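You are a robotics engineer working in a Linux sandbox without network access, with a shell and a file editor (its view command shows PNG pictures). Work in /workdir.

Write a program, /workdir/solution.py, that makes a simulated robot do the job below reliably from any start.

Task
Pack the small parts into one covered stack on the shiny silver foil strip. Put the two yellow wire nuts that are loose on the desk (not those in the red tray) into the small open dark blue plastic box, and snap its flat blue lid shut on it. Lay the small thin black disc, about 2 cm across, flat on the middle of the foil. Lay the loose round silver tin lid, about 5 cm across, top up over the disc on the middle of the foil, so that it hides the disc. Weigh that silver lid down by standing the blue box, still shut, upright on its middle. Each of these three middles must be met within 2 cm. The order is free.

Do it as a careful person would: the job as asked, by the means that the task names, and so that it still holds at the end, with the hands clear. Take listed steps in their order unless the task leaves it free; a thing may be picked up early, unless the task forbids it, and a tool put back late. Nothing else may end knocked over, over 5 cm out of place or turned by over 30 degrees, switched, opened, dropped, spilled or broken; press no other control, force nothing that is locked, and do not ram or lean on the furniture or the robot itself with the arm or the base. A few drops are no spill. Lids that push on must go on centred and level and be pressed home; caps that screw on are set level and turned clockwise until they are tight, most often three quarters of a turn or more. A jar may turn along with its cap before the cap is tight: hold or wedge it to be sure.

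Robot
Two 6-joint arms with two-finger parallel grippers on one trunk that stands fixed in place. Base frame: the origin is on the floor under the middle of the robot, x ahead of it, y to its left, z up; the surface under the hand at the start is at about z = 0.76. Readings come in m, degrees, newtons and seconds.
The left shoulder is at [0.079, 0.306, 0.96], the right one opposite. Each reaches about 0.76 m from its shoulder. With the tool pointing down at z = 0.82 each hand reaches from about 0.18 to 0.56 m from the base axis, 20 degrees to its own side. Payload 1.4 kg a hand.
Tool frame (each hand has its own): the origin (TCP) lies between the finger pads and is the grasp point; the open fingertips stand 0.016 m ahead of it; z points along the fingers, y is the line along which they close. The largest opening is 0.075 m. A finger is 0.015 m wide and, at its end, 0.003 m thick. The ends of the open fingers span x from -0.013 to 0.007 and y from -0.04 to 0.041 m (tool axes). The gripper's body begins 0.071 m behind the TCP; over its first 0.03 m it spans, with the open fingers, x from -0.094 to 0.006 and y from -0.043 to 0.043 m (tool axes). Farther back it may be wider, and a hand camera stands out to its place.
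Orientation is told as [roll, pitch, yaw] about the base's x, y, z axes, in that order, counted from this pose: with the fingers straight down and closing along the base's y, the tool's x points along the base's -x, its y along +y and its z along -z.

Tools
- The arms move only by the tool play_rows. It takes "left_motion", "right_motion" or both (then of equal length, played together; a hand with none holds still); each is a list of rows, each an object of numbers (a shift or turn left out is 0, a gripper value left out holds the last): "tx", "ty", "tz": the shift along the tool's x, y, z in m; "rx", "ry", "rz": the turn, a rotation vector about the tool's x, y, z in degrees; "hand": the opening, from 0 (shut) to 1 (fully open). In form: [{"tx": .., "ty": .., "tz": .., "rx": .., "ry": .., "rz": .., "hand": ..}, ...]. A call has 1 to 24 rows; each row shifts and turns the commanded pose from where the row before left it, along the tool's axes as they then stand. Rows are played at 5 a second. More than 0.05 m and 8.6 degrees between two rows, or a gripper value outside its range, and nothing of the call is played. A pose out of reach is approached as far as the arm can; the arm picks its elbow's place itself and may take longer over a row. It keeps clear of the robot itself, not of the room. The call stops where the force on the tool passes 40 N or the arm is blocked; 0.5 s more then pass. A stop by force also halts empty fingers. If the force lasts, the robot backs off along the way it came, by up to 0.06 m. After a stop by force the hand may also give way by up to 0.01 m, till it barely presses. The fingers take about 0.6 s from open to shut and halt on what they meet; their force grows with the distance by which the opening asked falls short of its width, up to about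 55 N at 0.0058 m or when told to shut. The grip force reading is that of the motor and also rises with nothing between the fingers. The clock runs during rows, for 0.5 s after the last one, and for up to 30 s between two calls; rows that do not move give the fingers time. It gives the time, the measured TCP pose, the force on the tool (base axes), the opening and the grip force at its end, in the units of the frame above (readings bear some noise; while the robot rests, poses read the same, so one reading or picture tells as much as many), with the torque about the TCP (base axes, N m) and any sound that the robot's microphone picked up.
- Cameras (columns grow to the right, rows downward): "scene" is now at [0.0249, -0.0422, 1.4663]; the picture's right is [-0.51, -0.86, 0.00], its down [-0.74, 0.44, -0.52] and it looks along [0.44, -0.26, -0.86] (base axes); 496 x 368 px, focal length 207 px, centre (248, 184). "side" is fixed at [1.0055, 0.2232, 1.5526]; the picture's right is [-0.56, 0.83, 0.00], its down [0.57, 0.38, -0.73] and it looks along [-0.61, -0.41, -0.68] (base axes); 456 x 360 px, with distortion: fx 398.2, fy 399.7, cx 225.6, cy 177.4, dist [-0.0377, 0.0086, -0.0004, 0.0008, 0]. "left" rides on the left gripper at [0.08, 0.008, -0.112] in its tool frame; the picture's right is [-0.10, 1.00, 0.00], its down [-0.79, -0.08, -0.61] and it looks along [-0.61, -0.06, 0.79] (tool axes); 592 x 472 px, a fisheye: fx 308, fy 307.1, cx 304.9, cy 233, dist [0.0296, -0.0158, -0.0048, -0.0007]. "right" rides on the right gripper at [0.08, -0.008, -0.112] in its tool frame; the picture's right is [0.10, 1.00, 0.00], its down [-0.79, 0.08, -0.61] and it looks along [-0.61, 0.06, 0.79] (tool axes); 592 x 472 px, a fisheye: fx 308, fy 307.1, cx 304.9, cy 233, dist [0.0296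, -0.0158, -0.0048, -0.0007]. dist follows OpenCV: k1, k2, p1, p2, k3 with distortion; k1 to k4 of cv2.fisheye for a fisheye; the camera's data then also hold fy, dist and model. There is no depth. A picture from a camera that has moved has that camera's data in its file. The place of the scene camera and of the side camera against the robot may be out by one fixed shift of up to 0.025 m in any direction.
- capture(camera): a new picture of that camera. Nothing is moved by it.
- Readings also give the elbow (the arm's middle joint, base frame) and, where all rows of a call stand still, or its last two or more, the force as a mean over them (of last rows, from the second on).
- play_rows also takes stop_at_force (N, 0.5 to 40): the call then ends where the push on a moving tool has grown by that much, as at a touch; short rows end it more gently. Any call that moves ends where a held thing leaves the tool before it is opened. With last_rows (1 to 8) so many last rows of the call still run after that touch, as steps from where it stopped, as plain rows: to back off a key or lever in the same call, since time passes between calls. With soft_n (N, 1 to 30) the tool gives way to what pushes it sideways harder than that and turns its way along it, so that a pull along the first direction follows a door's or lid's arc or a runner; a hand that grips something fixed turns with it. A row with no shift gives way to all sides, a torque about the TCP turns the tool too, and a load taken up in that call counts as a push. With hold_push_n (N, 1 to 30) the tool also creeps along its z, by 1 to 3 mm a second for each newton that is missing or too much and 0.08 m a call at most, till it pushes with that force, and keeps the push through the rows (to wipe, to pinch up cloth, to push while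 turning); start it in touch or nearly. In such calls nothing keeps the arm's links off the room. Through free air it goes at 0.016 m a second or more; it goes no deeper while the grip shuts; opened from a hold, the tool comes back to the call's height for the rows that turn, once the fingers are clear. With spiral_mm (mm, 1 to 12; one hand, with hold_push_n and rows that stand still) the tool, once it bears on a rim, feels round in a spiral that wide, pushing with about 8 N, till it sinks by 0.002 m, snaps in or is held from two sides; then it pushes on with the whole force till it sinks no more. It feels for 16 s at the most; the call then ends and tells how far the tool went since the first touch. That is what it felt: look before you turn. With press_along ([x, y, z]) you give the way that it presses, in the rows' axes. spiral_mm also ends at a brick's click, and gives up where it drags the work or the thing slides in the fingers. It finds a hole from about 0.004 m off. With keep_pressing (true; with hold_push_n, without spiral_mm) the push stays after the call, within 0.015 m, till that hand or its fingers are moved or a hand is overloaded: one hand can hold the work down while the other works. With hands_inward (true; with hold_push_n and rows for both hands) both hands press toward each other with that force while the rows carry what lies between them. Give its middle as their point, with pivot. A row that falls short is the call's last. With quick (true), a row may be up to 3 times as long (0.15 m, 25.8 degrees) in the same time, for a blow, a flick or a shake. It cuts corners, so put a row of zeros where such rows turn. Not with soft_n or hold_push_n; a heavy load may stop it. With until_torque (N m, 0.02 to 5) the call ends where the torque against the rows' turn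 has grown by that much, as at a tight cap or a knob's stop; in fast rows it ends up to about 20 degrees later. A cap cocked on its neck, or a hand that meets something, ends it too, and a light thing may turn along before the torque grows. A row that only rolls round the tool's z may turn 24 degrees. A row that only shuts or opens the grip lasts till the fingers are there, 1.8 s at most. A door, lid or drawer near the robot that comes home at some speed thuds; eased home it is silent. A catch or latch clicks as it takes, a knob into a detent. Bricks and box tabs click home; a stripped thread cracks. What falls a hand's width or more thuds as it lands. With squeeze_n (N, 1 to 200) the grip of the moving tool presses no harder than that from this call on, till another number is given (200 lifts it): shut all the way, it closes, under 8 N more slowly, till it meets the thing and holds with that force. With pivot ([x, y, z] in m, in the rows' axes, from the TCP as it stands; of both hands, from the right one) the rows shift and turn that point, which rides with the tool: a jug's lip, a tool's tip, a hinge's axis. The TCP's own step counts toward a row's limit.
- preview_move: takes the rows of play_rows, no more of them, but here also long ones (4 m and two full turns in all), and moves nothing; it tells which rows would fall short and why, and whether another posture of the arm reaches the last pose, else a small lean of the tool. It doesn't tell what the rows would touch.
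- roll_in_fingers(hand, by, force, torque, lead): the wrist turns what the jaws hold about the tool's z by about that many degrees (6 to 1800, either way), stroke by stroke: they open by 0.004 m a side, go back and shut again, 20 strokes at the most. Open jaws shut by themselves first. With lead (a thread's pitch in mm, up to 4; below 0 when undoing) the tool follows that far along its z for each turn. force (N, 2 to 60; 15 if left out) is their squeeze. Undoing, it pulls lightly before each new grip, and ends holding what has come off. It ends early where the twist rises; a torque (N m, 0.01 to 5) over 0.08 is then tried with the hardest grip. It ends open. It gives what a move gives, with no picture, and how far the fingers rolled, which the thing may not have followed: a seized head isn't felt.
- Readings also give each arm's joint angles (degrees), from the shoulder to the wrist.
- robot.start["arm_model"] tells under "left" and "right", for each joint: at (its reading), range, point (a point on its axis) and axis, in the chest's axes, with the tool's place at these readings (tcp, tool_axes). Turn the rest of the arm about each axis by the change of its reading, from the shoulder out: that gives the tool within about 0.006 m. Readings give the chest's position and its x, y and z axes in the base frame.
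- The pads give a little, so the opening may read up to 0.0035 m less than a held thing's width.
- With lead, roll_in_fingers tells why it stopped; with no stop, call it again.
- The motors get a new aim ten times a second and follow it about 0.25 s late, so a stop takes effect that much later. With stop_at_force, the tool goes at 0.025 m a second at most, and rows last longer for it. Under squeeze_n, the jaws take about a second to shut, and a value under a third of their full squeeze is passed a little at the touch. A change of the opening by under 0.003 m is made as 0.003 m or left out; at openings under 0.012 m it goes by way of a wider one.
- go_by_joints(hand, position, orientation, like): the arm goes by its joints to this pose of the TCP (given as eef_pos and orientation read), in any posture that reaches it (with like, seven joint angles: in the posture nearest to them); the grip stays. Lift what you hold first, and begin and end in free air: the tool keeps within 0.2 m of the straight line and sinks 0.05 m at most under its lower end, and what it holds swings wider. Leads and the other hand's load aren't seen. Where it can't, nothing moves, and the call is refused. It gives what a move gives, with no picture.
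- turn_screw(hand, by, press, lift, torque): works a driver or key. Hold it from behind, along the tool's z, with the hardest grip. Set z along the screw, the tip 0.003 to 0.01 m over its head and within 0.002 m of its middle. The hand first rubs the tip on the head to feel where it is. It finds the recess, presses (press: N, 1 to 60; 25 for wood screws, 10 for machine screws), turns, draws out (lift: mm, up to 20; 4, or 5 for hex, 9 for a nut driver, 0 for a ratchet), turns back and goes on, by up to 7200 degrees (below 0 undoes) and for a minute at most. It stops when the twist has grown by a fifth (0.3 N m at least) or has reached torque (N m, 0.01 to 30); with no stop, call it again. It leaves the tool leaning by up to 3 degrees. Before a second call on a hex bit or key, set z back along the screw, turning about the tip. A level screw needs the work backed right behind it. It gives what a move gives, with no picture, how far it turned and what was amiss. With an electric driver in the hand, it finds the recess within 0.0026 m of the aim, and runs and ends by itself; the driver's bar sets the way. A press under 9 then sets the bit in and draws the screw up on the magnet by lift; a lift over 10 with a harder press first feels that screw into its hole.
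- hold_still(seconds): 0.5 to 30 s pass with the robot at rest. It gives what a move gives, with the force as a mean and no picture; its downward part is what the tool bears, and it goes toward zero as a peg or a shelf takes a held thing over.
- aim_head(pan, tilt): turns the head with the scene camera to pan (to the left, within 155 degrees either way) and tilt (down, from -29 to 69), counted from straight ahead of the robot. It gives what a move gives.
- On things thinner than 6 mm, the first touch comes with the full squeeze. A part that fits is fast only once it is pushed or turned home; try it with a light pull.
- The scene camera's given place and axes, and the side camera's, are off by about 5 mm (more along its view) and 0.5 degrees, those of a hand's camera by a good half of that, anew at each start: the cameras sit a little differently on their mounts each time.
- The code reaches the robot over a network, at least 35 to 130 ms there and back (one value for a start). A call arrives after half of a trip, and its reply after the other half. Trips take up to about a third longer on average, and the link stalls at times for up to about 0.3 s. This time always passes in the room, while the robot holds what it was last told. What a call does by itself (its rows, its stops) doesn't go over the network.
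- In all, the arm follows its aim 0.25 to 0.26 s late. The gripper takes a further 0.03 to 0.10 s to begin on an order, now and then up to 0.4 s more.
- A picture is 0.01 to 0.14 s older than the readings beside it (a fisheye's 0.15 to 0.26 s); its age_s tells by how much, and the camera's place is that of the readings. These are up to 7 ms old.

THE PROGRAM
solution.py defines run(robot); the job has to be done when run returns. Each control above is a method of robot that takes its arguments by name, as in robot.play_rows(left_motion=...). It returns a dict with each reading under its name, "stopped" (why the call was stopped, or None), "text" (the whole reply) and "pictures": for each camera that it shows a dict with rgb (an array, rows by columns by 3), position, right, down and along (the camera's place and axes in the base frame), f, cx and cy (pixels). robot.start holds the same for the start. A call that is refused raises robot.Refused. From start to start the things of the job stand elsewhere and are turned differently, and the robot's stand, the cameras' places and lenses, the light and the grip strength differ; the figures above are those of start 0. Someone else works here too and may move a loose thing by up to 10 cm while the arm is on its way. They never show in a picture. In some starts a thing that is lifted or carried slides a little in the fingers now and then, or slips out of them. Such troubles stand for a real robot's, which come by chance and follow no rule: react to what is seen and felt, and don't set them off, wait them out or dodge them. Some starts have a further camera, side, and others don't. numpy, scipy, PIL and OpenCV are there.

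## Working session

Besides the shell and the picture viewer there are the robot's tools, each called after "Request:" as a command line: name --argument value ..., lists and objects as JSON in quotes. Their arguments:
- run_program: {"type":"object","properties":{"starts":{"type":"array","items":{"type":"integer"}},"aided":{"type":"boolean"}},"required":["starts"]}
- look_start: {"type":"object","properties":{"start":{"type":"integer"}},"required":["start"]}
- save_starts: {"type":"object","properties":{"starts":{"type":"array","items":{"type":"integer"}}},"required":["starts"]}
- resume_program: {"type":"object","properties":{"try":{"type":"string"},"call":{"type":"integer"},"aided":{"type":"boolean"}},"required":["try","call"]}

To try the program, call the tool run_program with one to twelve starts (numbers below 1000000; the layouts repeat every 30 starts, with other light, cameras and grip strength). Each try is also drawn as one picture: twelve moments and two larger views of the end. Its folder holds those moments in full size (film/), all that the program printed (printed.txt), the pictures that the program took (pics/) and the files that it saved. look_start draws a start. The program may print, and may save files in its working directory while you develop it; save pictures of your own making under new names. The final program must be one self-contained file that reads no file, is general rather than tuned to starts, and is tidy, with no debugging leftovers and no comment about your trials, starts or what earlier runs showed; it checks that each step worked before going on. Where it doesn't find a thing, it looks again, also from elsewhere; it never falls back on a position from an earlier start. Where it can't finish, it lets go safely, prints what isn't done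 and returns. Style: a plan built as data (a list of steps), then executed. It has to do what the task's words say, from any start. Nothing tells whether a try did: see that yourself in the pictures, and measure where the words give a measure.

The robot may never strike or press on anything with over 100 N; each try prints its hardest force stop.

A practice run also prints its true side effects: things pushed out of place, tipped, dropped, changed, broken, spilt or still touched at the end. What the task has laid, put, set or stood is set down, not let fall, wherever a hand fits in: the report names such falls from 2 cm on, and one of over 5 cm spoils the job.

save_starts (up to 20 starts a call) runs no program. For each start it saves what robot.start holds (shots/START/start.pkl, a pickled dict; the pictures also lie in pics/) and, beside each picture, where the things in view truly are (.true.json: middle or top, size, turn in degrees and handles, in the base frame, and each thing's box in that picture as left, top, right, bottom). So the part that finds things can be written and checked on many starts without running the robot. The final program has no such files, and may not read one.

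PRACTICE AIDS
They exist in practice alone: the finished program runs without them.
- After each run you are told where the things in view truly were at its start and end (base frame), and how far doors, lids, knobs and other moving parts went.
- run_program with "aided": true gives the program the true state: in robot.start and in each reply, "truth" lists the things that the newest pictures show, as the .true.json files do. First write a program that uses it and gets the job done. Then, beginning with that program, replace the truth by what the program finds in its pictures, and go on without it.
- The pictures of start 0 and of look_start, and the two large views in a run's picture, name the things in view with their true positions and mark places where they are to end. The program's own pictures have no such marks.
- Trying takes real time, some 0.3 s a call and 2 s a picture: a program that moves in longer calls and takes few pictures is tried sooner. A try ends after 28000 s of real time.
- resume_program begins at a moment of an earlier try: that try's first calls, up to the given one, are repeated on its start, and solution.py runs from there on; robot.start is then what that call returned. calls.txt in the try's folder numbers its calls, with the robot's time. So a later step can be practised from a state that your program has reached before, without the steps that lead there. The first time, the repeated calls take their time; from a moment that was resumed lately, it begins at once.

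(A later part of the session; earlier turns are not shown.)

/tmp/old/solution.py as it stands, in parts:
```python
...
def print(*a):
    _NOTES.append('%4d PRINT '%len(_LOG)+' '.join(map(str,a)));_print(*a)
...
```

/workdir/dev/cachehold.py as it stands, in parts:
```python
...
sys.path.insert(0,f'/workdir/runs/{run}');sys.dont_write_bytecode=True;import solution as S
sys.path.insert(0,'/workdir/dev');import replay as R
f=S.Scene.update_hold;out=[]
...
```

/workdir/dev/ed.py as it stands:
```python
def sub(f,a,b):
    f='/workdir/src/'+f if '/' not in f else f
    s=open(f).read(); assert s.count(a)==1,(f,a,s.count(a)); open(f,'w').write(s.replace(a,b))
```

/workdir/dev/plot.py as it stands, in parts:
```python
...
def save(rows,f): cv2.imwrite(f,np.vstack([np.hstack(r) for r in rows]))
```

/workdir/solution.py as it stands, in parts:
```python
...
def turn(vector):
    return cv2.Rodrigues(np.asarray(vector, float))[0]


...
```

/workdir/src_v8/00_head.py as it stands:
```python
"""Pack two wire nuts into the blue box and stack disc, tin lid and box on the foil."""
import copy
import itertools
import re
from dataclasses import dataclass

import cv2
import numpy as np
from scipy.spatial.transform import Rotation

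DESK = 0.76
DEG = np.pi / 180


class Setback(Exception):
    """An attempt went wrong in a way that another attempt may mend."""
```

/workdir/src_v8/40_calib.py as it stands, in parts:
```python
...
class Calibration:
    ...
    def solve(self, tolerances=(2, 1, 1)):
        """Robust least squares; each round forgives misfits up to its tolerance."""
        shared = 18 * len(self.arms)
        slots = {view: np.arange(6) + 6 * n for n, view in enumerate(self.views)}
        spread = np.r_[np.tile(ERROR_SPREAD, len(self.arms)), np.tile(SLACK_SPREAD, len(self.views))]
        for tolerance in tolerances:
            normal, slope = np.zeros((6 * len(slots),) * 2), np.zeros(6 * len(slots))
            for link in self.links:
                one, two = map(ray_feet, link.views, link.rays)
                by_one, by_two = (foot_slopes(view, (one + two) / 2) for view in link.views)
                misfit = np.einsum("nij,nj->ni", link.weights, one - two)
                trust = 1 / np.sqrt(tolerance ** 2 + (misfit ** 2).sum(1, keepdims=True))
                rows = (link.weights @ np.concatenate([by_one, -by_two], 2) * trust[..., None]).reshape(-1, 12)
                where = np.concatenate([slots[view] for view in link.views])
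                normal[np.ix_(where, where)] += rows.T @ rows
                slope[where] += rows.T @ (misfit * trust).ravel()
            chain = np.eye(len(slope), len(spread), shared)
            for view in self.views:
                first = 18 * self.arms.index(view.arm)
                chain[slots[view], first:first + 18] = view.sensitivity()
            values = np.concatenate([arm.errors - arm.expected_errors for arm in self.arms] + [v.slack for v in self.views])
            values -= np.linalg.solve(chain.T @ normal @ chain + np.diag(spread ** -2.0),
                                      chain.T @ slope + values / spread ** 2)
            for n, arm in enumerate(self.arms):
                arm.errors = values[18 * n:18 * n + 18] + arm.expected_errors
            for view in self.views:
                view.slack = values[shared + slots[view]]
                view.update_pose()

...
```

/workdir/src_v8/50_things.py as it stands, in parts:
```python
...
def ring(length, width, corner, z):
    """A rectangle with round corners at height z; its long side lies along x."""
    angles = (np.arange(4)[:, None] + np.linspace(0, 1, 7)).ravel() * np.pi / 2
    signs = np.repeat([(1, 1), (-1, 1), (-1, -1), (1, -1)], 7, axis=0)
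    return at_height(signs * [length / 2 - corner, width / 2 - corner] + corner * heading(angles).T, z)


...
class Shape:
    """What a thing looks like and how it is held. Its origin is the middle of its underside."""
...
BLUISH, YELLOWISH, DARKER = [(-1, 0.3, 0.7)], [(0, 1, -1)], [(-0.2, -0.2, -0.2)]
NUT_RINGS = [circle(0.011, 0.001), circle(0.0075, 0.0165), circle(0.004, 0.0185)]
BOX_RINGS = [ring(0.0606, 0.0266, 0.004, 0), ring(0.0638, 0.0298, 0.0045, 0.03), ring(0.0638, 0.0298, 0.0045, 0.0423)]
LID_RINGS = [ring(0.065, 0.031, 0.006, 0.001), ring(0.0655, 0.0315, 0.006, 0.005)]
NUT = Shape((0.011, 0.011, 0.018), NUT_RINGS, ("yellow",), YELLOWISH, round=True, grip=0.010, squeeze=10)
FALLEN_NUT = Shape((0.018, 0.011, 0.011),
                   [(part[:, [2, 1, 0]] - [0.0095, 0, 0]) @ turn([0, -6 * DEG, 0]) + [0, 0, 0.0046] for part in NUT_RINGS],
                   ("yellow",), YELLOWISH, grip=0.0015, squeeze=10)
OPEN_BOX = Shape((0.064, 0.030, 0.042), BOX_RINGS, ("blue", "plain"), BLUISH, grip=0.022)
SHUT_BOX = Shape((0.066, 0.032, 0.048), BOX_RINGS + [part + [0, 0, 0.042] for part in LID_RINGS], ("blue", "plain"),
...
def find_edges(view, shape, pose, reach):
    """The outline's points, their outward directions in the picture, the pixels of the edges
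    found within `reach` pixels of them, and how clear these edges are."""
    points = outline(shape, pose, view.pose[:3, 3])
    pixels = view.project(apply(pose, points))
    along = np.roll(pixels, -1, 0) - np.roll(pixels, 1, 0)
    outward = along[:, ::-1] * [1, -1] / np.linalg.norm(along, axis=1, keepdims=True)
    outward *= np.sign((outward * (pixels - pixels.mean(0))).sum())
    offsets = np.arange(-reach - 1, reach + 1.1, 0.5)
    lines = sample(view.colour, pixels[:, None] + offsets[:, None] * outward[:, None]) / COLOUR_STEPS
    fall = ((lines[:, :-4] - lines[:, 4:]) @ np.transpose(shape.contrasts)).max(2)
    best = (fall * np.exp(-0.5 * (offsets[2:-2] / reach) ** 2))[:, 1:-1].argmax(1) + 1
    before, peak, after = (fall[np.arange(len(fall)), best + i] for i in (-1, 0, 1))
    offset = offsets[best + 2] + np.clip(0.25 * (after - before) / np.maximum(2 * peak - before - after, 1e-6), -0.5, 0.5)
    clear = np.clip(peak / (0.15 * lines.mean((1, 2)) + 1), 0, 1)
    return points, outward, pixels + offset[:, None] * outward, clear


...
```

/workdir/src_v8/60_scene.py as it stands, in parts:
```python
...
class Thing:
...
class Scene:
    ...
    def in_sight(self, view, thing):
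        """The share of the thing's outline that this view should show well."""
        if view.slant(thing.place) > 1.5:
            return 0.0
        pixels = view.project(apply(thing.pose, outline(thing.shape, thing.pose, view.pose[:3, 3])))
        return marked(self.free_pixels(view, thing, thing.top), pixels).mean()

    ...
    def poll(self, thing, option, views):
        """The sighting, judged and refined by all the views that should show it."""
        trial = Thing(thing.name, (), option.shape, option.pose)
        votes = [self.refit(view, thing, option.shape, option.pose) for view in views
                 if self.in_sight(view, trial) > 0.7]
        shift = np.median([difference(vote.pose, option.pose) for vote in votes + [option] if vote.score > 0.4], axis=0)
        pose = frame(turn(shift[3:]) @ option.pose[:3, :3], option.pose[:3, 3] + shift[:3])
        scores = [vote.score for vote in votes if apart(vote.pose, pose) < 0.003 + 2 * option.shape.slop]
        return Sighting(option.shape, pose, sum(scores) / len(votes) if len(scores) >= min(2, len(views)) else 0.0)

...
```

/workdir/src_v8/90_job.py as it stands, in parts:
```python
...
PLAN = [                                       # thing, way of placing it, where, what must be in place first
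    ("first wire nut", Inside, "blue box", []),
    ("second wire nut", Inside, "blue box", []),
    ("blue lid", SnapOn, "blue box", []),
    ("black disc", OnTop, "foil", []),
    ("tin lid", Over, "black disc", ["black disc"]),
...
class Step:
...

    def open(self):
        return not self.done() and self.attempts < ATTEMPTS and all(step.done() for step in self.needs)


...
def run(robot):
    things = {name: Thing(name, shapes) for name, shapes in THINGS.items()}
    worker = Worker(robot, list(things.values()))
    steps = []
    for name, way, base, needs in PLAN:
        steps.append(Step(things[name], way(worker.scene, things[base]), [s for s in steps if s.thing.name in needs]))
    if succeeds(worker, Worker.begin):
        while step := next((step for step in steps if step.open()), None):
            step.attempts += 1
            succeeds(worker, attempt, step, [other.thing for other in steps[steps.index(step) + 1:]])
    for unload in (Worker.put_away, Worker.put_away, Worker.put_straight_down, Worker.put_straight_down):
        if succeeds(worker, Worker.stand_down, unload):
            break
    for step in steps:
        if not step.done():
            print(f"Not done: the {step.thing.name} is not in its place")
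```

```bash
cd /workdir; cat > /tmp/e.py <<'EOF'
import sys; sys.path.insert(0,'/workdir/dev')
from ed import sub
sub('40_calib.py','''            values = np.concatenate([arm.errors - arm.expected_errors for arm in self.arms] + [v.slack for v in self.views])
''','''            values = np.concatenate([arm.errors - arm.expected_errors for arm in self.arms]
                                    + [view.slack for view in self.views])
''')
sub('50_things.py','''FALLEN_NUT = Shape((0.018, 0.011, 0.011),
                   [(part[:, [2, 1, 0]] - [0.0095, 0, 0]) @ turn([0, -6 * DEG, 0]) + [0, 0, 0.0046] for part in NUT_RINGS],
                   ("yellow",), YELLOWISH, grip=0.0015, squeeze=10)
''','''FALLEN_NUT = Shape((0.018, 0.011, 0.011), FALLEN_RINGS, ("yellow",), YELLOWISH, grip=0.0015, squeeze=10)
''')
sub('50_things.py','''BOX_RINGS = [ring(0.0606''','''FALLEN_RINGS = [(part[:, [2, 1, 0]] - [0.0095, 0, 0]) @ turn([0, -6 * DEG, 0]) + [0, 0, 0.0046] for part in NUT_RINGS]
BOX_RINGS = [ring(0.0606''')
sub('50_things.py','''    offset = offsets[best + 2] + np.clip(0.25 * (after - before) / np.maximum(2 * peak - before - after, 1e-6), -0.5, 0.5)
''','''    fraction = 0.25 * (after - before) / np.maximum(2 * peak - before - after, 1e-6)
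    offset = offsets[best + 2] + np.clip(fraction, -0.5, 0.5)
''')
sub('60_scene.py','''        trial = Thing(thing.name, (), option.shape, option.pose)''','''        supposed = Thing(thing.name, (), option.shape, option.pose)''')
sub('60_scene.py','''self.in_sight(view, trial) > 0.7''','''self.in_sight(view, supposed) > 0.7''')
sub('90_job.py','''    def open(self):''','''    def due(self):''')
sub('90_job.py','''if step.open())''','''if step.due())''')
sub('00_head.py','''"""Pack two wire nuts into the blue box and stack disc, tin lid and box on the foil."""''','''"""Pack two wire nuts into the blue box and stack disc, tin lid and box on the foil.

Both hand cameras first look over the desk. Its grain calibrates the arms, and the same pictures
show the things of the job and the clutter around them. The steps of PLAN are then carried out one
by one. Each takes a fresh look before it grasps and before it places, is checked afterwards, and
is tried again if the check fails.
"""''')
EOF
python3 /tmp/e.py
python3 - <<'EOF'
import glob
for i,f in enumerate(sorted(glob.glob('/workdir/src/*.py'))):
    s=open(f).read().strip('\n')+'\n'
    open(f,'w').write(('\n\n' if i else '')+s)
EOF
./mk.sh; awk 'length>120{print FILENAME": "NR}' solution.py; grep -n -B3 "^# -----" solution.py | sed -n 1,10p; python3 -c "import solution; print(solution.PLAN[0])"; grep -n "# \|\"\"\"" solution.py | grep -i "run\|tri\(ed\|al\)\|test\|show\(ed\|n\)\|start" | cut -c1-150; rm -rf src_v9; cp -r src src_v9; md5sum solution.py
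```

```text
1833 solution.py
22-    """An attempt went wrong in a way that another attempt may mend."""
23-
24-
25:# ---------------------------------------------------------------- geometry
--
109-    return np.concatenate([finger_points(opening, 0.004)] + [part.reshape(3, -1).T for part in (body, heel, camera)])
110-
111-
112:# ---------------------------------------------------------------- arms
--
('first wire nut', <class 'solution.Inside'>, 'blue box', [])
153:        self.shunned = []              # aims that have been tried before and did not serve
691:        """The places whose grain several pairs of pictures have shown to lie on the desk."""
808:    """Move the shape from `start` until its outline lies on the picture's edges, where the mask
923:    placings: int = 0              # how often it has been tried to place it from this grip
1057:        """No colour sets the disc or the tin lid apart from the foil, so they are tried all over and around it."""
1222:# them. The first three share one orientation, which the calibration starts from.
1241:        self.views = {}                # each arm's latest
1330:        """The stance, like `near` but unlike those tried, from which the thing shows best.
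1808:    """Run the action from a safe state, and tell whether it came to its end."""
7eee5af00f06cc38e01201c30085c453  solution.py
```

Request:
run_program --starts '[79,80,81,82,83,84]'

```text
start 79: the program ran to its end; ended at 328 s after 222 calls; force stops 0; side effects: none; picture: runs/040_start79/film.png
truly, at the start (base frame, m): yellow wire nut middle [0.375, 0.302, 0.769], turned -41.0 degrees; blue pill box middle [0.334, -0.023, 0.781], turned -90.0 degrees; yellow wire nut middle [0.297, 0.032, 0.769], turned -160.0 degrees; lens cap middle [0.276, 0.183, 0.763], turned -13.0 degrees; antistatic bag middle [0.234, -0.09, 0.767], its own corners [[0.213, -0.016, 0.761], [0.217, -0.164, 0.76], [0.254, -0.162, 0.771], [0.25, -0.017, 0.774]], 100% lying open; wide screw tin lid middle [0.22, 0.04, 0.765], turned -90.0 degrees; narrow screw tin lid middle [0.25, 0.5, 0.793], turned -90.0 degrees; narrow screw tin middle [0.25, 0.5, 0.777], turned -90.0 degrees; blue pill box lid middle [0.32, -0.13, 0.763], turned -90.0 degrees; wide screw tin middle [0.249, 0.352, 0.779], turned 121.0 degrees; patch cable plug middle [0.441, 0.575, 0.763], turned 165.0 degrees; screw bag middle [0.495, -0.061, 0.765], its own corners [[0.448, -0.075, 0.765], [0.509, -0.108, 0.764], [0.54, -0.049, 0.765], [0.481, -0.017, 0.766]], 100% lying open; white dimmer knob middle [0.542, 0.026, 0.814], turned to -0.0 degrees (shut 0.0, open 300.0); white dimmer middle [0.542, 0.026, 0.793], turned -82.0 degrees; black patch cable middle [0.433, 0.341, 0.763]; loyalty card middle [0.474, 0.114, 0.76], turned -101.0 degrees
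truly, at the end (base frame, m): yellow wire nut middle [0.223, -0.073, 0.779], turned 164.0 degrees; blue pill box middle [0.235, -0.089, 0.791], turned -58.0 degrees; yellow wire nut middle [0.229, -0.088, 0.783], turned -177.0 degrees; lens cap middle [0.236, -0.086, 0.764], turned 3.0 degrees; antistatic bag middle [0.236, -0.087, 0.762], its own corners [[0.212, -0.014, 0.767], [0.216, -0.161, 0.764], [0.255, -0.16, 0.766], [0.251, -0.014, 0.767]], 100% lying open; wide screw tin lid middle [0.234, -0.088, 0.765], turned -89.0 degrees; narrow screw tin lid middle [0.25, 0.5, 0.793], turned -90.0 degrees; wide screw tin middle [0.249, 0.352, 0.779], turned 121.0 degrees; narrow screw tin middle [0.25, 0.5, 0.777], turned -90.0 degrees; black patch cable middle [0.433, 0.341, 0.763]; extension cord middle [0.47, -0.353, 0.764]; patch cable plug middle [0.441, 0.575, 0.763], turned 165.0 degrees; desk display middle [0.516, 0.295, 0.81], turned -34.0 degrees; extension cord socket middle [0.542, -0.444, 0.772], turned 20.0 degrees; blue pill box lid middle [0.235, -0.089, 0.815], turned -58.0 degrees; string light bundle middle [0.496, -0.612, 0.782], turned -78.0 degrees
truly, parts that move: white dimmer knob turns from 0 (shut) to 300 (open) degrees: -0 at the start, -0 to -0 on the way, -0 at the end; clamp strap slides from 2 (shut) to 0 (open) mm: 0.1 at the start, 0.1 to 0.1 on the way, 0.1 at the end; first plate screw turns from 1080 (shut) to 0 (open) degrees: 1080 at the start, 1080 to 1080 on the way, 1080 at the end; near clamp screw turns from 720 (shut) to 0 (open) degrees: 0 at the start, 0 to 0 on the way, 0 at the end; second plate screw turns from 1080 (shut) to 0 (open) degrees: 1080 at the start, 1080 to 1080 on the way, 1080 at the end

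start 80: the program ran to its end; ended at 384 s after 248 calls; force stops 0; side effects: none; picture: runs/040_start80/film.png
truly, at the start (base frame, m): yellow wire nut middle [0.258, 0.184, 0.769], turned -99.0 degrees; blue pill box middle [0.345, -0.033, 0.781], turned -90.0 degrees; yellow wire nut middle [0.246, 0.048, 0.769], turned 177.0 degrees; lens cap middle [0.293, -0.067, 0.763], turned 70.0 degrees; antistatic bag middle [0.234, -0.14, 0.767], its own corners [[0.213, -0.066, 0.761], [0.217, -0.214, 0.76], [0.254, -0.212, 0.771], [0.25, -0.067, 0.774]], 100% lying open; wide screw tin lid middle [0.22, -0.01, 0.765], turned -90.0 degrees; blue pill box lid middle [0.32, -0.18, 0.763], turned -90.0 degrees; screw bag middle [0.495, -0.111, 0.765], its own corners [[0.448, -0.125, 0.765], [0.509, -0.158, 0.764], [0.54, -0.099, 0.765], [0.481, -0.067, 0.766]], 100% lying open; white dimmer knob middle [0.542, -0.024, 0.814], turned to -0.0 degrees (shut 0.0, open 300.0); black patch cable middle [0.433, 0.291, 0.763]; wide screw tin middle [0.306, 0.365, 0.779], turned -176.0 degrees; clamp strap middle [0.552, -0.091, 0.785], slid to 0.0001 (shut 0.002, open 0.0); white dimmer middle [0.542, -0.024, 0.793], turned -82.0 degrees; loyalty card middle [0.474, 0.064, 0.76], turned -101.0 degrees; desk display middle [0.516, 0.245, 0.81], turned -34.0 degrees; extension cord middle [0.51, -0.266, 0.766]
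truly, at the end (base frame, m): blue pill box middle [0.236, -0.137, 0.791], turned -133.0 degrees; lens cap middle [0.233, -0.142, 0.764], turned -160.0 degrees; antistatic bag middle [0.237, -0.139, 0.762], its own corners [[0.214, -0.065, 0.764], [0.218, -0.213, 0.764], [0.257, -0.211, 0.767], [0.253, -0.066, 0.767]], 100% lying open; wide screw tin lid middle [0.234, -0.137, 0.765], turned -118.0 degrees; narrow screw tin lid middle [0.25, 0.45, 0.793], turned -90.0 degrees; narrow screw tin middle [0.25, 0.45, 0.777], turned -90.0 degrees; wide screw tin middle [0.306, 0.365, 0.779], turned -176.0 degrees; extension cord middle [0.47, -0.403, 0.764]; black patch cable middle [0.433, 0.291, 0.763]; patch cable plug middle [0.441, 0.525, 0.763], turned 165.0 degrees; blue pill box lid middle [0.236, -0.137, 0.815], turned -133.0 degrees; extension cord middle [0.51, -0.266, 0.766]; desk display middle [0.516, 0.245, 0.81], turned -34.0 degrees; extension cord socket middle [0.542, -0.493, 0.772], turned 20.0 degrees; long screwdriver middle [0.574, -0.17, 0.771], turned 67.0 degrees; string light bundle middle [0.496, -0.662, 0.782], turned -78.0 degrees
truly, parts that move: white dimmer knob turns from 0 (shut) to 300 (open) degrees: -0 at the start, -0 to -0 on the way, -0 at the end; clamp strap slides from 2 (shut) to 0 (open) mm: 0.1 at the start, 0.1 to 0.1 on the way, 0.1 at the end; near clamp screw turns from 720 (shut) to 0 (open) degrees: 0 at the start, 0 to 0 on the way, 0 at the end; first plate screw turns from 1080 (shut) to 0 (open) degrees: 1080 at the start, 1080 to 1080 on the way, 1080 at the end; second plate screw turns from 1080 (shut) to 0 (open) degrees: 1080 at the start, 1080 to 1080 on the way, 1080 at the end
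Setback: the first wire nut is not where it was

start 81: the program ran to its end; ended at 344 s after 253 calls; force stops 0; side effects: none; picture: runs/040_start81/film.png
truly, at the start (base frame, m): yellow wire nut middle [0.342, 0.475, 0.769], turned -106.0 degrees; blue pill box middle [0.362, 0.133, 0.781], turned -90.0 degrees; yellow wire nut middle [0.341, 0.374, 0.769], turned -170.0 degrees; lens cap middle [0.301, 0.229, 0.763], turned 170.0 degrees; antistatic bag middle [0.234, 0.06, 0.767], its own corners [[0.213, 0.134, 0.761], [0.217, -0.014, 0.76], [0.254, -0.012, 0.771], [0.25, 0.133, 0.774]], 100% lying open; wide screw tin lid middle [0.22, 0.19, 0.765], turned -90.0 degrees; extension cord middle [0.47, -0.203, 0.764]; extension cord socket middle [0.542, -0.293, 0.772], turned 20.0 degrees; string light bundle middle [0.496, -0.462, 0.782], turned -78.0 degrees; black patch cable middle [0.433, 0.491, 0.763]; string light bundle middle [0.576, -0.472, 0.782], turned -84.0 degrees; extension cord middle [0.51, -0.066, 0.766]; desk display middle [0.516, 0.445, 0.81], turned -34.0 degrees; wide screw tin middle [0.143, 0.538, 0.779], turned -92.0 degrees; narrow screw tin lid middle [0.25, 0.65, 0.793], turned -90.0 degrees; string light plug middle [0.653, -0.412, 0.768], turned -15.0 degrees
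truly, at the end (base frame, m): yellow wire nut middle [0.245, 0.042, 0.783], turned 152.0 degrees; blue pill box middle [0.235, 0.055, 0.791], turned -57.0 degrees; yellow wire nut middle [0.23, 0.065, 0.783], turned 111.0 degrees; lens cap middle [0.235, 0.058, 0.764], turned 176.0 degrees; antistatic bag middle [0.236, 0.059, 0.762], its own corners [[0.212, 0.132, 0.767], [0.217, -0.015, 0.764], [0.256, -0.014, 0.766], [0.251, 0.132, 0.767]], 100% lying open; wide screw tin lid middle [0.233, 0.058, 0.765], turned -88.0 degrees; wide screw tin middle [0.143, 0.538, 0.779], turned -92.0 degrees; black patch cable middle [0.433, 0.491, 0.763]; string light bundle middle [0.496, -0.462, 0.782], turned -78.0 degrees; narrow screw tin lid middle [0.25, 0.65, 0.793], turned -90.0 degrees; desk display middle [0.516, 0.445, 0.81], turned -34.0 degrees; narrow screw tin middle [0.25, 0.65, 0.777], turned -90.0 degrees; plastic vial middle [0.513, 0.359, 0.764], turned -86.0 degrees; loyalty card middle [0.474, 0.264, 0.76], turned -101.0 degrees; short screwdriver middle [0.44, -0.668, 0.769], turned -82.0 degrees; extension cord middle [0.47, -0.203, 0.764]
truly, parts that move: white dimmer knob turns from 0 (shut) to 300 (open) degrees: -0 at the start, -0 to -0 on the way, -0 at the end; clamp strap slides from 2 (shut) to 0 (open) mm: 0.1 at the start, 0.1 to 0.1 on the way, 0.1 at the end; wire stripper handle turns from 0 (shut) to 18 (open) degrees: 0 at the start, 0 to 0 on the way, 0 at the end; spinner wheel turns from 0 (shut) to 360 (open) degrees: -0 at the start, -0 to -0 on the way, -0 at the end; near clamp screw turns from 720 (shut) to 0 (open) degrees: 0 at the start, 0 to 0 on the way, 0 at the end; far clamp screw turns from 720 (shut) to 0 (open)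 degrees: 0 at the start, 0 to 0 on the way, 0 at the end; first plate screw turns from 1080 (shut) to 0 (open) degrees: 1080 at the start, 1080 to 1080 on the way, 1080 at the end; second plate screw turns from 1080 (shut) to 0 (open) degrees: 1080 at the start, 1080 to 1080 on the way, 1080 at the end
Setback: the fingers missed the second wire nut

start 82: the program ran to its end; ended at 328 s after 224 calls; force stops 0; side effects: none; picture: runs/040_start82/film.png
truly, at the start (base frame, m): yellow wire nut middle [0.277, 0.181, 0.769], turned -165.0 degrees; blue pill box middle [0.316, -0.047, 0.781], turned -90.0 degrees; yellow wire nut middle [0.233, 0.067, 0.769], turned 151.0 degrees; lens cap middle [0.314, 0.18, 0.763], turned 84.0 degrees; antistatic bag middle [0.234, -0.14, 0.767], its own corners [[0.213, -0.066, 0.761], [0.217, -0.214, 0.76], [0.254, -0.212, 0.771], [0.25, -0.067, 0.774]], 100% lying open; wide screw tin lid middle [0.22, -0.01, 0.765], turned -90.0 degrees; blue pill box lid middle [0.32, -0.18, 0.763], turned -90.0 degrees; wide screw tin middle [0.21, 0.295, 0.779], turned 30.0 degrees; screw bag middle [0.495, -0.111, 0.765], its own corners [[0.448, -0.125, 0.765], [0.509, -0.158, 0.764], [0.54, -0.099, 0.765], [0.481, -0.067, 0.766]], 100% lying open; loyalty card middle [0.474, 0.064, 0.76], turned -101.0 degrees; black patch cable middle [0.433, 0.291, 0.763]; white dimmer knob middle [0.542, -0.024, 0.814], turned to -0.0 degrees (shut 0.0, open 300.0); plastic vial middle [0.513, 0.158, 0.764], turned -86.0 degrees; desk display middle [0.516, 0.245, 0.81], turned -34.0 degrees; white dimmer middle [0.542, -0.024, 0.793], turned -82.0 degrees; clamp strap middle [0.552, -0.091, 0.785], slid to 0.0001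 (shut 0.002, open 0.0)
truly, at the end (base frame, m): yellow wire nut middle [0.243, -0.127, 0.783], turned 92.0 degrees; blue pill box middle [0.234, -0.136, 0.791], turned -133.0 degrees; yellow wire nut middle [0.223, -0.151, 0.783], turned 79.0 degrees; lens cap middle [0.235, -0.136, 0.764], turned 101.0 degrees; antistatic bag middle [0.236, -0.138, 0.762], its own corners [[0.212, -0.065, 0.765], [0.216, -0.212, 0.765], [0.255, -0.211, 0.767], [0.251, -0.065, 0.765]], 100% lying open; wide screw tin lid middle [0.234, -0.138, 0.765], turned -116.0 degrees; narrow screw tin lid middle [0.25, 0.45, 0.793], turned -90.0 degrees; narrow screw tin middle [0.25, 0.45, 0.777], turned -90.0 degrees; wide screw tin middle [0.21, 0.295, 0.779], turned 30.0 degrees; black patch cable middle [0.433, 0.291, 0.763]; extension cord middle [0.47, -0.403, 0.764]; patch cable plug middle [0.441, 0.525, 0.763], turned 165.0 degrees; blue pill box lid middle [0.234, -0.136, 0.815], turned -133.0 degrees; desk display middle [0.516, 0.245, 0.81], turned -34.0 degrees; extension cord middle [0.51, -0.266, 0.766]; extension cord socket middle [0.542, -0.494, 0.772], turned 20.0 degrees
truly, parts that move: white dimmer knob turns from 0 (shut) to 300 (open) degrees: -0 at the start, -0 to -0 on the way, -0 at the end; clamp strap slides from 2 (shut) to 0 (open) mm: 0.1 at the start, 0.1 to 0.1 on the way, 0.1 at the end; second plate screw turns from 1080 (shut) to 0 (open) degrees: 1080 at the start, 1080 to 1080 on the way, 1080 at the end; near clamp screw turns from 720 (shut) to 0 (open) degrees: 0 at the start, 0 to 0 on the way, 0 at the end; first plate screw turns from 1080 (shut) to 0 (open) degrees: 1080 at the start, 1080 to 1080 on the way, 1080 at the end

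start 83: the program ran to its end; ended at 322 s after 223 calls; force stops 0; side effects: none; picture: runs/040_start83/film.png
truly, at the start (base frame, m): yellow wire nut middle [0.285, 0.035, 0.769], turned 48.0 degrees; blue pill box middle [0.375, -0.059, 0.781], turned -90.0 degrees; yellow wire nut middle [0.315, 0.157, 0.769], turned -48.0 degrees; lens cap middle [0.288, 0.121, 0.763], turned -179.0 degrees; antistatic bag middle [0.234, -0.14, 0.767], its own corners [[0.213, -0.066, 0.761], [0.217, -0.214, 0.76], [0.254, -0.212, 0.771], [0.25, -0.067, 0.774]], 100% lying open; wide screw tin lid middle [0.22, -0.01, 0.765], turned -90.0 degrees; blue pill box lid middle [0.32, -0.18, 0.763], turned -90.0 degrees; wide screw tin middle [0.351, 0.332, 0.779], turned 175.0 degrees; screw bag middle [0.495, -0.111, 0.765], its own corners [[0.448, -0.125, 0.765], [0.509, -0.158, 0.764], [0.54, -0.099, 0.765], [0.481, -0.067, 0.766]], 100% lying open; mounting screw middle [0.493, -0.103, 0.763], turned 6.0 degrees; mounting screw middle [0.497, -0.113, 0.763], turned 13.0 degrees; black patch cable middle [0.433, 0.291, 0.763]; mounting screw middle [0.502, -0.122, 0.762], turned 18.0 degrees; loyalty card middle [0.474, 0.064, 0.76], turned -101.0 degrees; white dimmer knob middle [0.542, -0.024, 0.814], turned to -0.0 degrees (shut 0.0, open 300.0); plastic vial middle [0.513, 0.158, 0.764], turned -86.0 degrees
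truly, at the end (base frame, m): yellow wire nut middle [0.227, -0.146, 0.783], turned 35.0 degrees; blue pill box middle [0.236, -0.135, 0.791], turned -134.0 degrees; yellow wire nut middle [0.244, -0.119, 0.783], turned -151.0 degrees; lens cap middle [0.233, -0.123, 0.763], turned 38.0 degrees; antistatic bag middle [0.237, -0.139, 0.762], its own corners [[0.214, -0.066, 0.765], [0.218, -0.213, 0.763], [0.257, -0.211, 0.767], [0.253, -0.065, 0.765]], 100% lying open; wide screw tin lid middle [0.236, -0.134, 0.765], turned -119.0 degrees; narrow screw tin lid middle [0.25, 0.45, 0.793], turned -90.0 degrees; narrow screw tin middle [0.25, 0.45, 0.777], turned -90.0 degrees; wide screw tin middle [0.351, 0.332, 0.779], turned 175.0 degrees; black patch cable middle [0.433, 0.291, 0.763]; patch cable plug middle [0.441, 0.525, 0.763], turned 165.0 degrees; extension cord middle [0.47, -0.403, 0.764]; blue pill box lid middle [0.237, -0.135, 0.815], turned -134.0 degrees; desk display middle [0.516, 0.245, 0.81], turned -34.0 degrees; extension cord middle [0.51, -0.266, 0.766]; extension cord socket middle [0.542, -0.494, 0.772], turned 20.0 degrees
truly, parts that move: white dimmer knob turns from 0 (shut) to 300 (open) degrees: -0 at the start, -0 to -0 on the way, -0 at the end; clamp strap slides from 2 (shut) to 0 (open) mm: 0.1 at the start, 0.1 to 0.1 on the way, 0.1 at the end; second plate screw turns from 1080 (shut) to 0 (open) degrees: 1080 at the start, 1080 to 1080 on the way, 1080 at the end; near clamp screw turns from 720 (shut) to 0 (open) degrees: 0 at the start, 0 to 0 on the way, 0 at the end; first plate screw turns from 1080 (shut) to 0 (open) degrees: 1080 at the start, 1080 to 1080 on the way, 1080 at the end

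start 84: the program ran to its end; ended at 315 s after 223 calls; force stops 0; side effects: none; picture: runs/040_start84/film.png
truly, at the start (base frame, m): yellow wire nut middle [0.239, 0.171, 0.769], turned -32.0 degrees; blue pill box middle [0.318, -0.041, 0.781], turned -90.0 degrees; yellow wire nut middle [0.362, 0.017, 0.769], turned 45.0 degrees; lens cap middle [0.285, 0.116, 0.763], turned -78.0 degrees; antistatic bag middle [0.234, -0.14, 0.767], its own corners [[0.213, -0.066, 0.761], [0.217, -0.214, 0.76], [0.254, -0.212, 0.771], [0.25, -0.067, 0.774]], 100% lying open; wide screw tin lid middle [0.22, -0.01, 0.765], turned -90.0 degrees; blue pill box lid middle [0.32, -0.18, 0.763], turned -90.0 degrees; loyalty card middle [0.474, 0.064, 0.76], turned -101.0 degrees; black patch cable middle [0.433, 0.291, 0.763]; plastic vial middle [0.513, 0.159, 0.764], turned -86.0 degrees; wide screw tin middle [0.311, 0.372, 0.779], turned -109.0 degrees; desk display middle [0.516, 0.245, 0.81], turned -34.0 degrees; screw bag middle [0.495, -0.111, 0.765], its own corners [[0.448, -0.125, 0.765], [0.509, -0.158, 0.764], [0.54, -0.099, 0.765], [0.481, -0.067, 0.766]], 100% lying open; mounting screw middle [0.493, -0.103, 0.763], turned 6.0 degrees; mounting screw middle [0.497, -0.113, 0.763], turned 13.0 degrees; mounting screw middle [0.502, -0.122, 0.762], turned 18.0 degrees
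truly, at the end (base frame, m): yellow wire nut middle [0.242, -0.129, 0.783], turned -139.0 degrees; blue pill box middle [0.233, -0.138, 0.791], turned -133.0 degrees; yellow wire nut middle [0.223, -0.151, 0.783], turned -74.0 degrees; lens cap middle [0.233, -0.138, 0.764], turned -137.0 degrees; antistatic bag middle [0.236, -0.14, 0.762], its own corners [[0.213, -0.066, 0.766], [0.216, -0.213, 0.764], [0.255, -0.213, 0.766], [0.252, -0.066, 0.766]], 100% lying open; wide screw tin lid middle [0.234, -0.14, 0.765], turned -120.0 degrees; narrow screw tin lid middle [0.25, 0.45, 0.793], turned -90.0 degrees; narrow screw tin middle [0.25, 0.45, 0.777], turned -90.0 degrees; wide screw tin middle [0.311, 0.372, 0.779], turned -109.0 degrees; extension cord middle [0.47, -0.403, 0.764]; black patch cable middle [0.433, 0.291, 0.763]; patch cable plug middle [0.441, 0.525, 0.763], turned 165.0 degrees; blue pill box lid middle [0.233, -0.138, 0.815], turned -133.0 degrees; extension cord middle [0.51, -0.266, 0.766]; extension cord socket middle [0.542, -0.493, 0.772], turned 20.0 degrees; desk display middle [0.516, 0.245, 0.81], turned -34.0 degrees
truly, parts that move: white dimmer knob turns from 0 (shut) to 300 (open) degrees: -0 at the start, -0 to -0 on the way, -0 at the end; clamp strap slides from 2 (shut) to 0 (open) mm: 0.1 at the start, 0.1 to 0.1 on the way, 0.1 at the end; second plate screw turns from 1080 (shut) to 0 (open) degrees: 1080 at the start, 1080 to 1080 on the way, 1080 at the end; near clamp screw turns from 720 (shut) to 0 (open) degrees: 0 at the start, 0 to 0 on the way, 0 at the end; first plate screw turns from 1080 (shut) to 0 (open) degrees: 1080 at the start, 1080 to 1080 on the way, 1080 at the end
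```

```bash
cd /workdir && md5sum solution.py && wc -l solution.py && ls runs/040_start80 runs/040_start80/film runs/040_start80/pics | head -100 && cat runs/040_start80/printed.txt
```

```text
7eee5af00f06cc38e01201c30085c453  solution.py
1833 solution.py
runs/040_start80:
calls.txt
film
film.png
pics
printed.txt
solution.py

runs/040_start80/film:
00_0s.png
01_24s.png
02_44s.png
03_69s.png
04_86s.png
05_123s.png
06_146s.png
07_183s.png
08_214s.png
09_273s.png
10_322s.png
11_384s.png

runs/040_start80/pics:
000_left.json
000_left.png
000_right.json
000_right.png
000_scene.json
000_scene.png
000_side.json
000_side.png
006_right.json
006_right.png
010_right.json
010_right.png
013_right.json
013_right.png
017_right.json
017_right.png
020_right.json
020_right.png
024_right.json
024_right.png
028_right.json
028_right.png
032_right.json
032_right.png
035_right.json
035_right.png
039_right.json
039_right.png
043_right.json
043_right.png
048_left.json
048_left.png
051_left.json
051_left.png
055_left.json
055_left.png
058_left.json
058_left.png
062_left.json
062_left.png
066_left.json
066_left.png
070_left.json
070_left.png
074_left.json
074_left.png
077_left.json
077_left.png
081_left.json
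081_left.png
085_left.json
085_left.png
093_left.json
093_left.png
099_left.json
099_left.png
103_left.json
103_left.png
107_left.json
107_left.png
114_left.json
114_left.png
123_left.json
123_left.png
136_left.json
136_left.png
143_left.json
143_left.png
152_left.json
152_left.png
164_left.json
164_left.png
173_right.json
173_right.png
183_right.json
183_right.png
196_right.json
Setback: the first wire nut is not where it was
```

View /workdir/runs/040_start80/film.png

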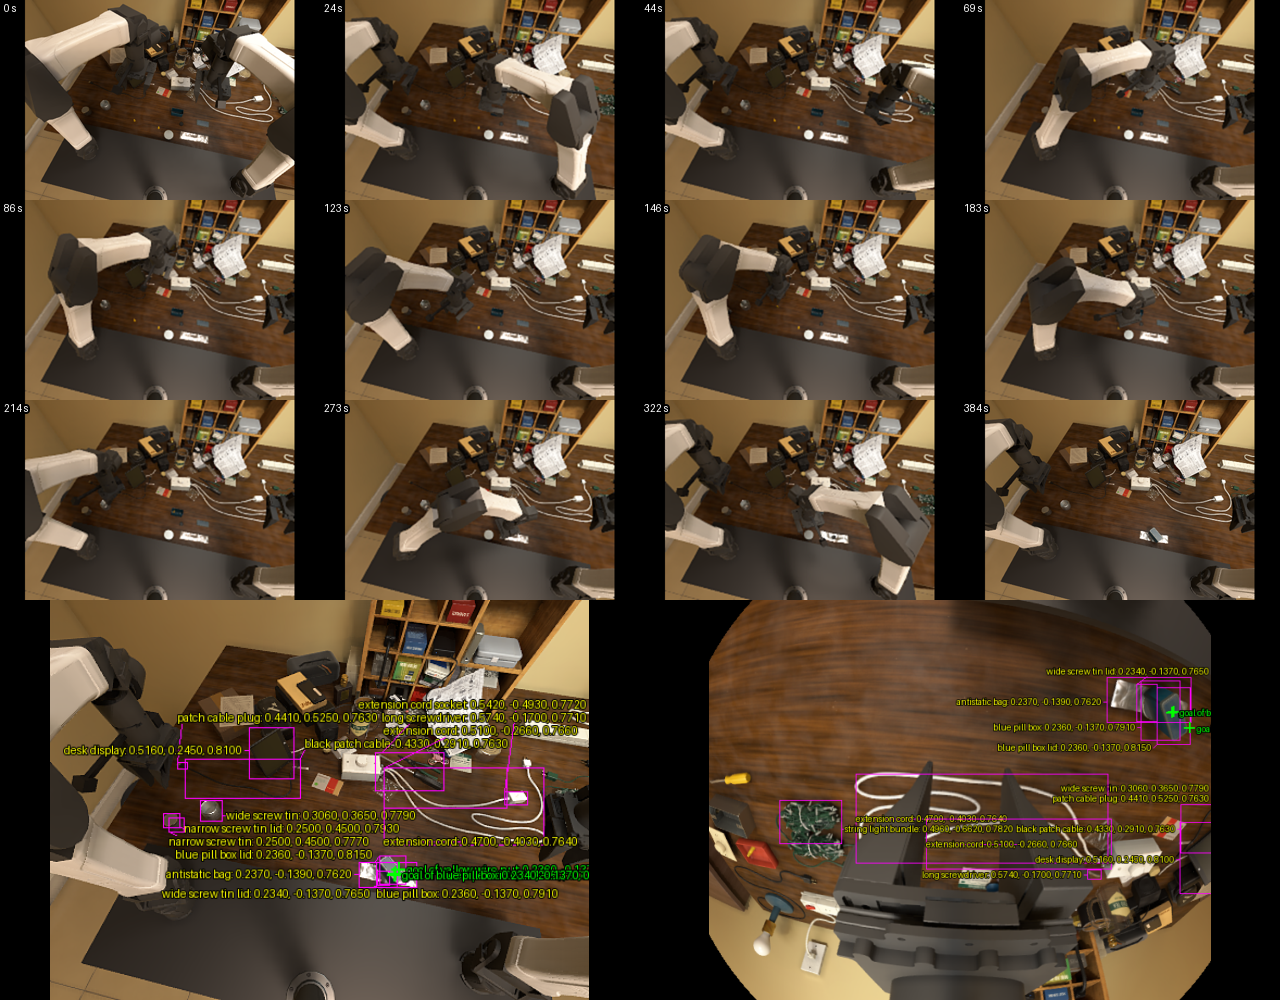

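```bash
cd /workdir && ls runs/040_start80/pics/*.png | sed 's#.*/##' | tr '\n' ' '; python3 - <<'E'
from PIL import Image, ImageDraw
import glob,os
names=['107_left','114_left','123_left','136_left','143_left','152_left']
W,H=592,472
im=Image.new('RGB',(W*3,H*2))
for i,n in enumerate(names):
    p=Image.open(f'runs/040_start80/pics/{n}.png').convert('RGB')
    ImageDraw.Draw(p).text((5,5),n,fill=(255,255,0))
    im.paste(p,((i%3)*W,(i//3)*H))
im.save('/tmp/s80.png')
E
```

```text
000_left.png 000_right.png 000_scene.png 000_side.png 006_right.png 010_right.png 013_right.png 017_right.png 020_right.png 024_right.png 028_right.png 032_right.png 035_right.png 039_right.png 043_right.png 048_left.png 051_left.png 055_left.png 058_left.png 062_left.png 066_left.png 070_left.png 074_left.png 077_left.png 081_left.png 085_left.png 093_left.png 099_left.png 103_left.png 107_left.png 114_left.png 123_left.png 136_left.png 143_left.png 152_left.png 164_left.png 173_right.png 183_right.png 196_right.png 205_left.png 217_left.png 231_left.png 240_right.png 251_right.png 261_right.png 268_right.png 276_right.png 285_right.png 
```

View /tmp/s80.png

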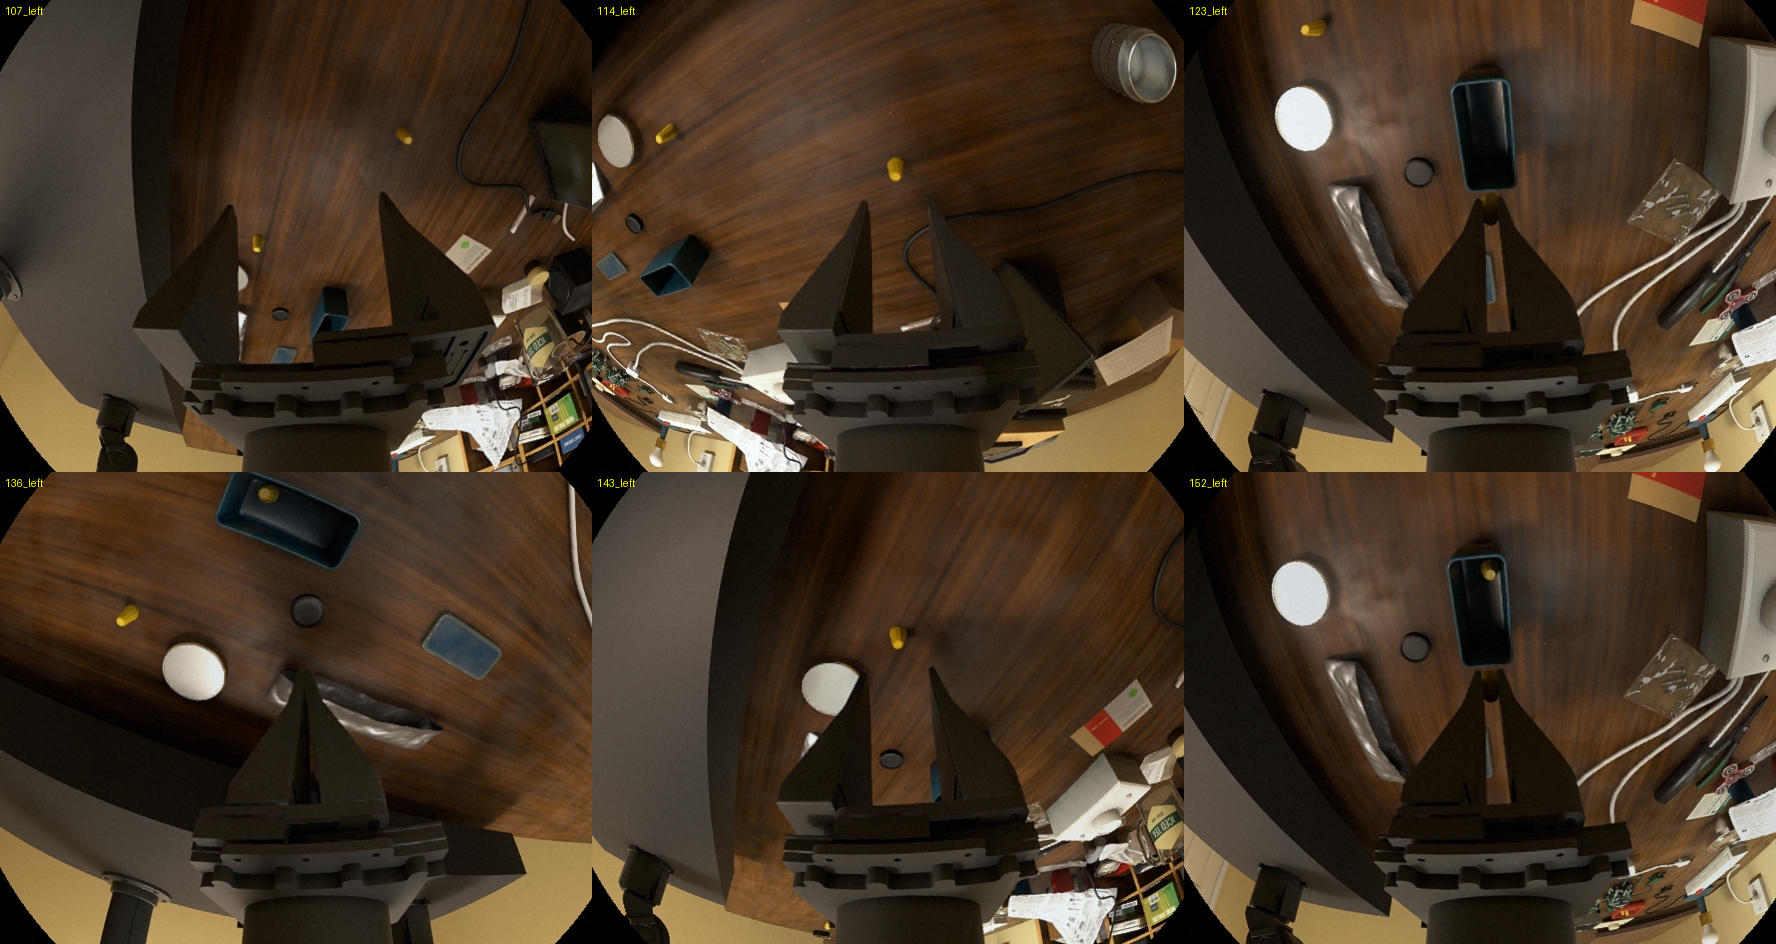

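```bash
cd /workdir && python3 - <<'E'
from PIL import Image, ImageDraw
names=['164_left','173_right','183_right','196_right']
W,H=592,472
im=Image.new('RGB',(W*2,H*2))
for i,n in enumerate(names):
    p=Image.open(f'runs/040_start80/pics/{n}.png').convert('RGB')
    ImageDraw.Draw(p).text((5,5),n,fill=(255,255,0))
    im.paste(p,((i%2)*W,(i//2)*H))
im.save('/tmp/s80.png')
E
```

```text
(no output)
```

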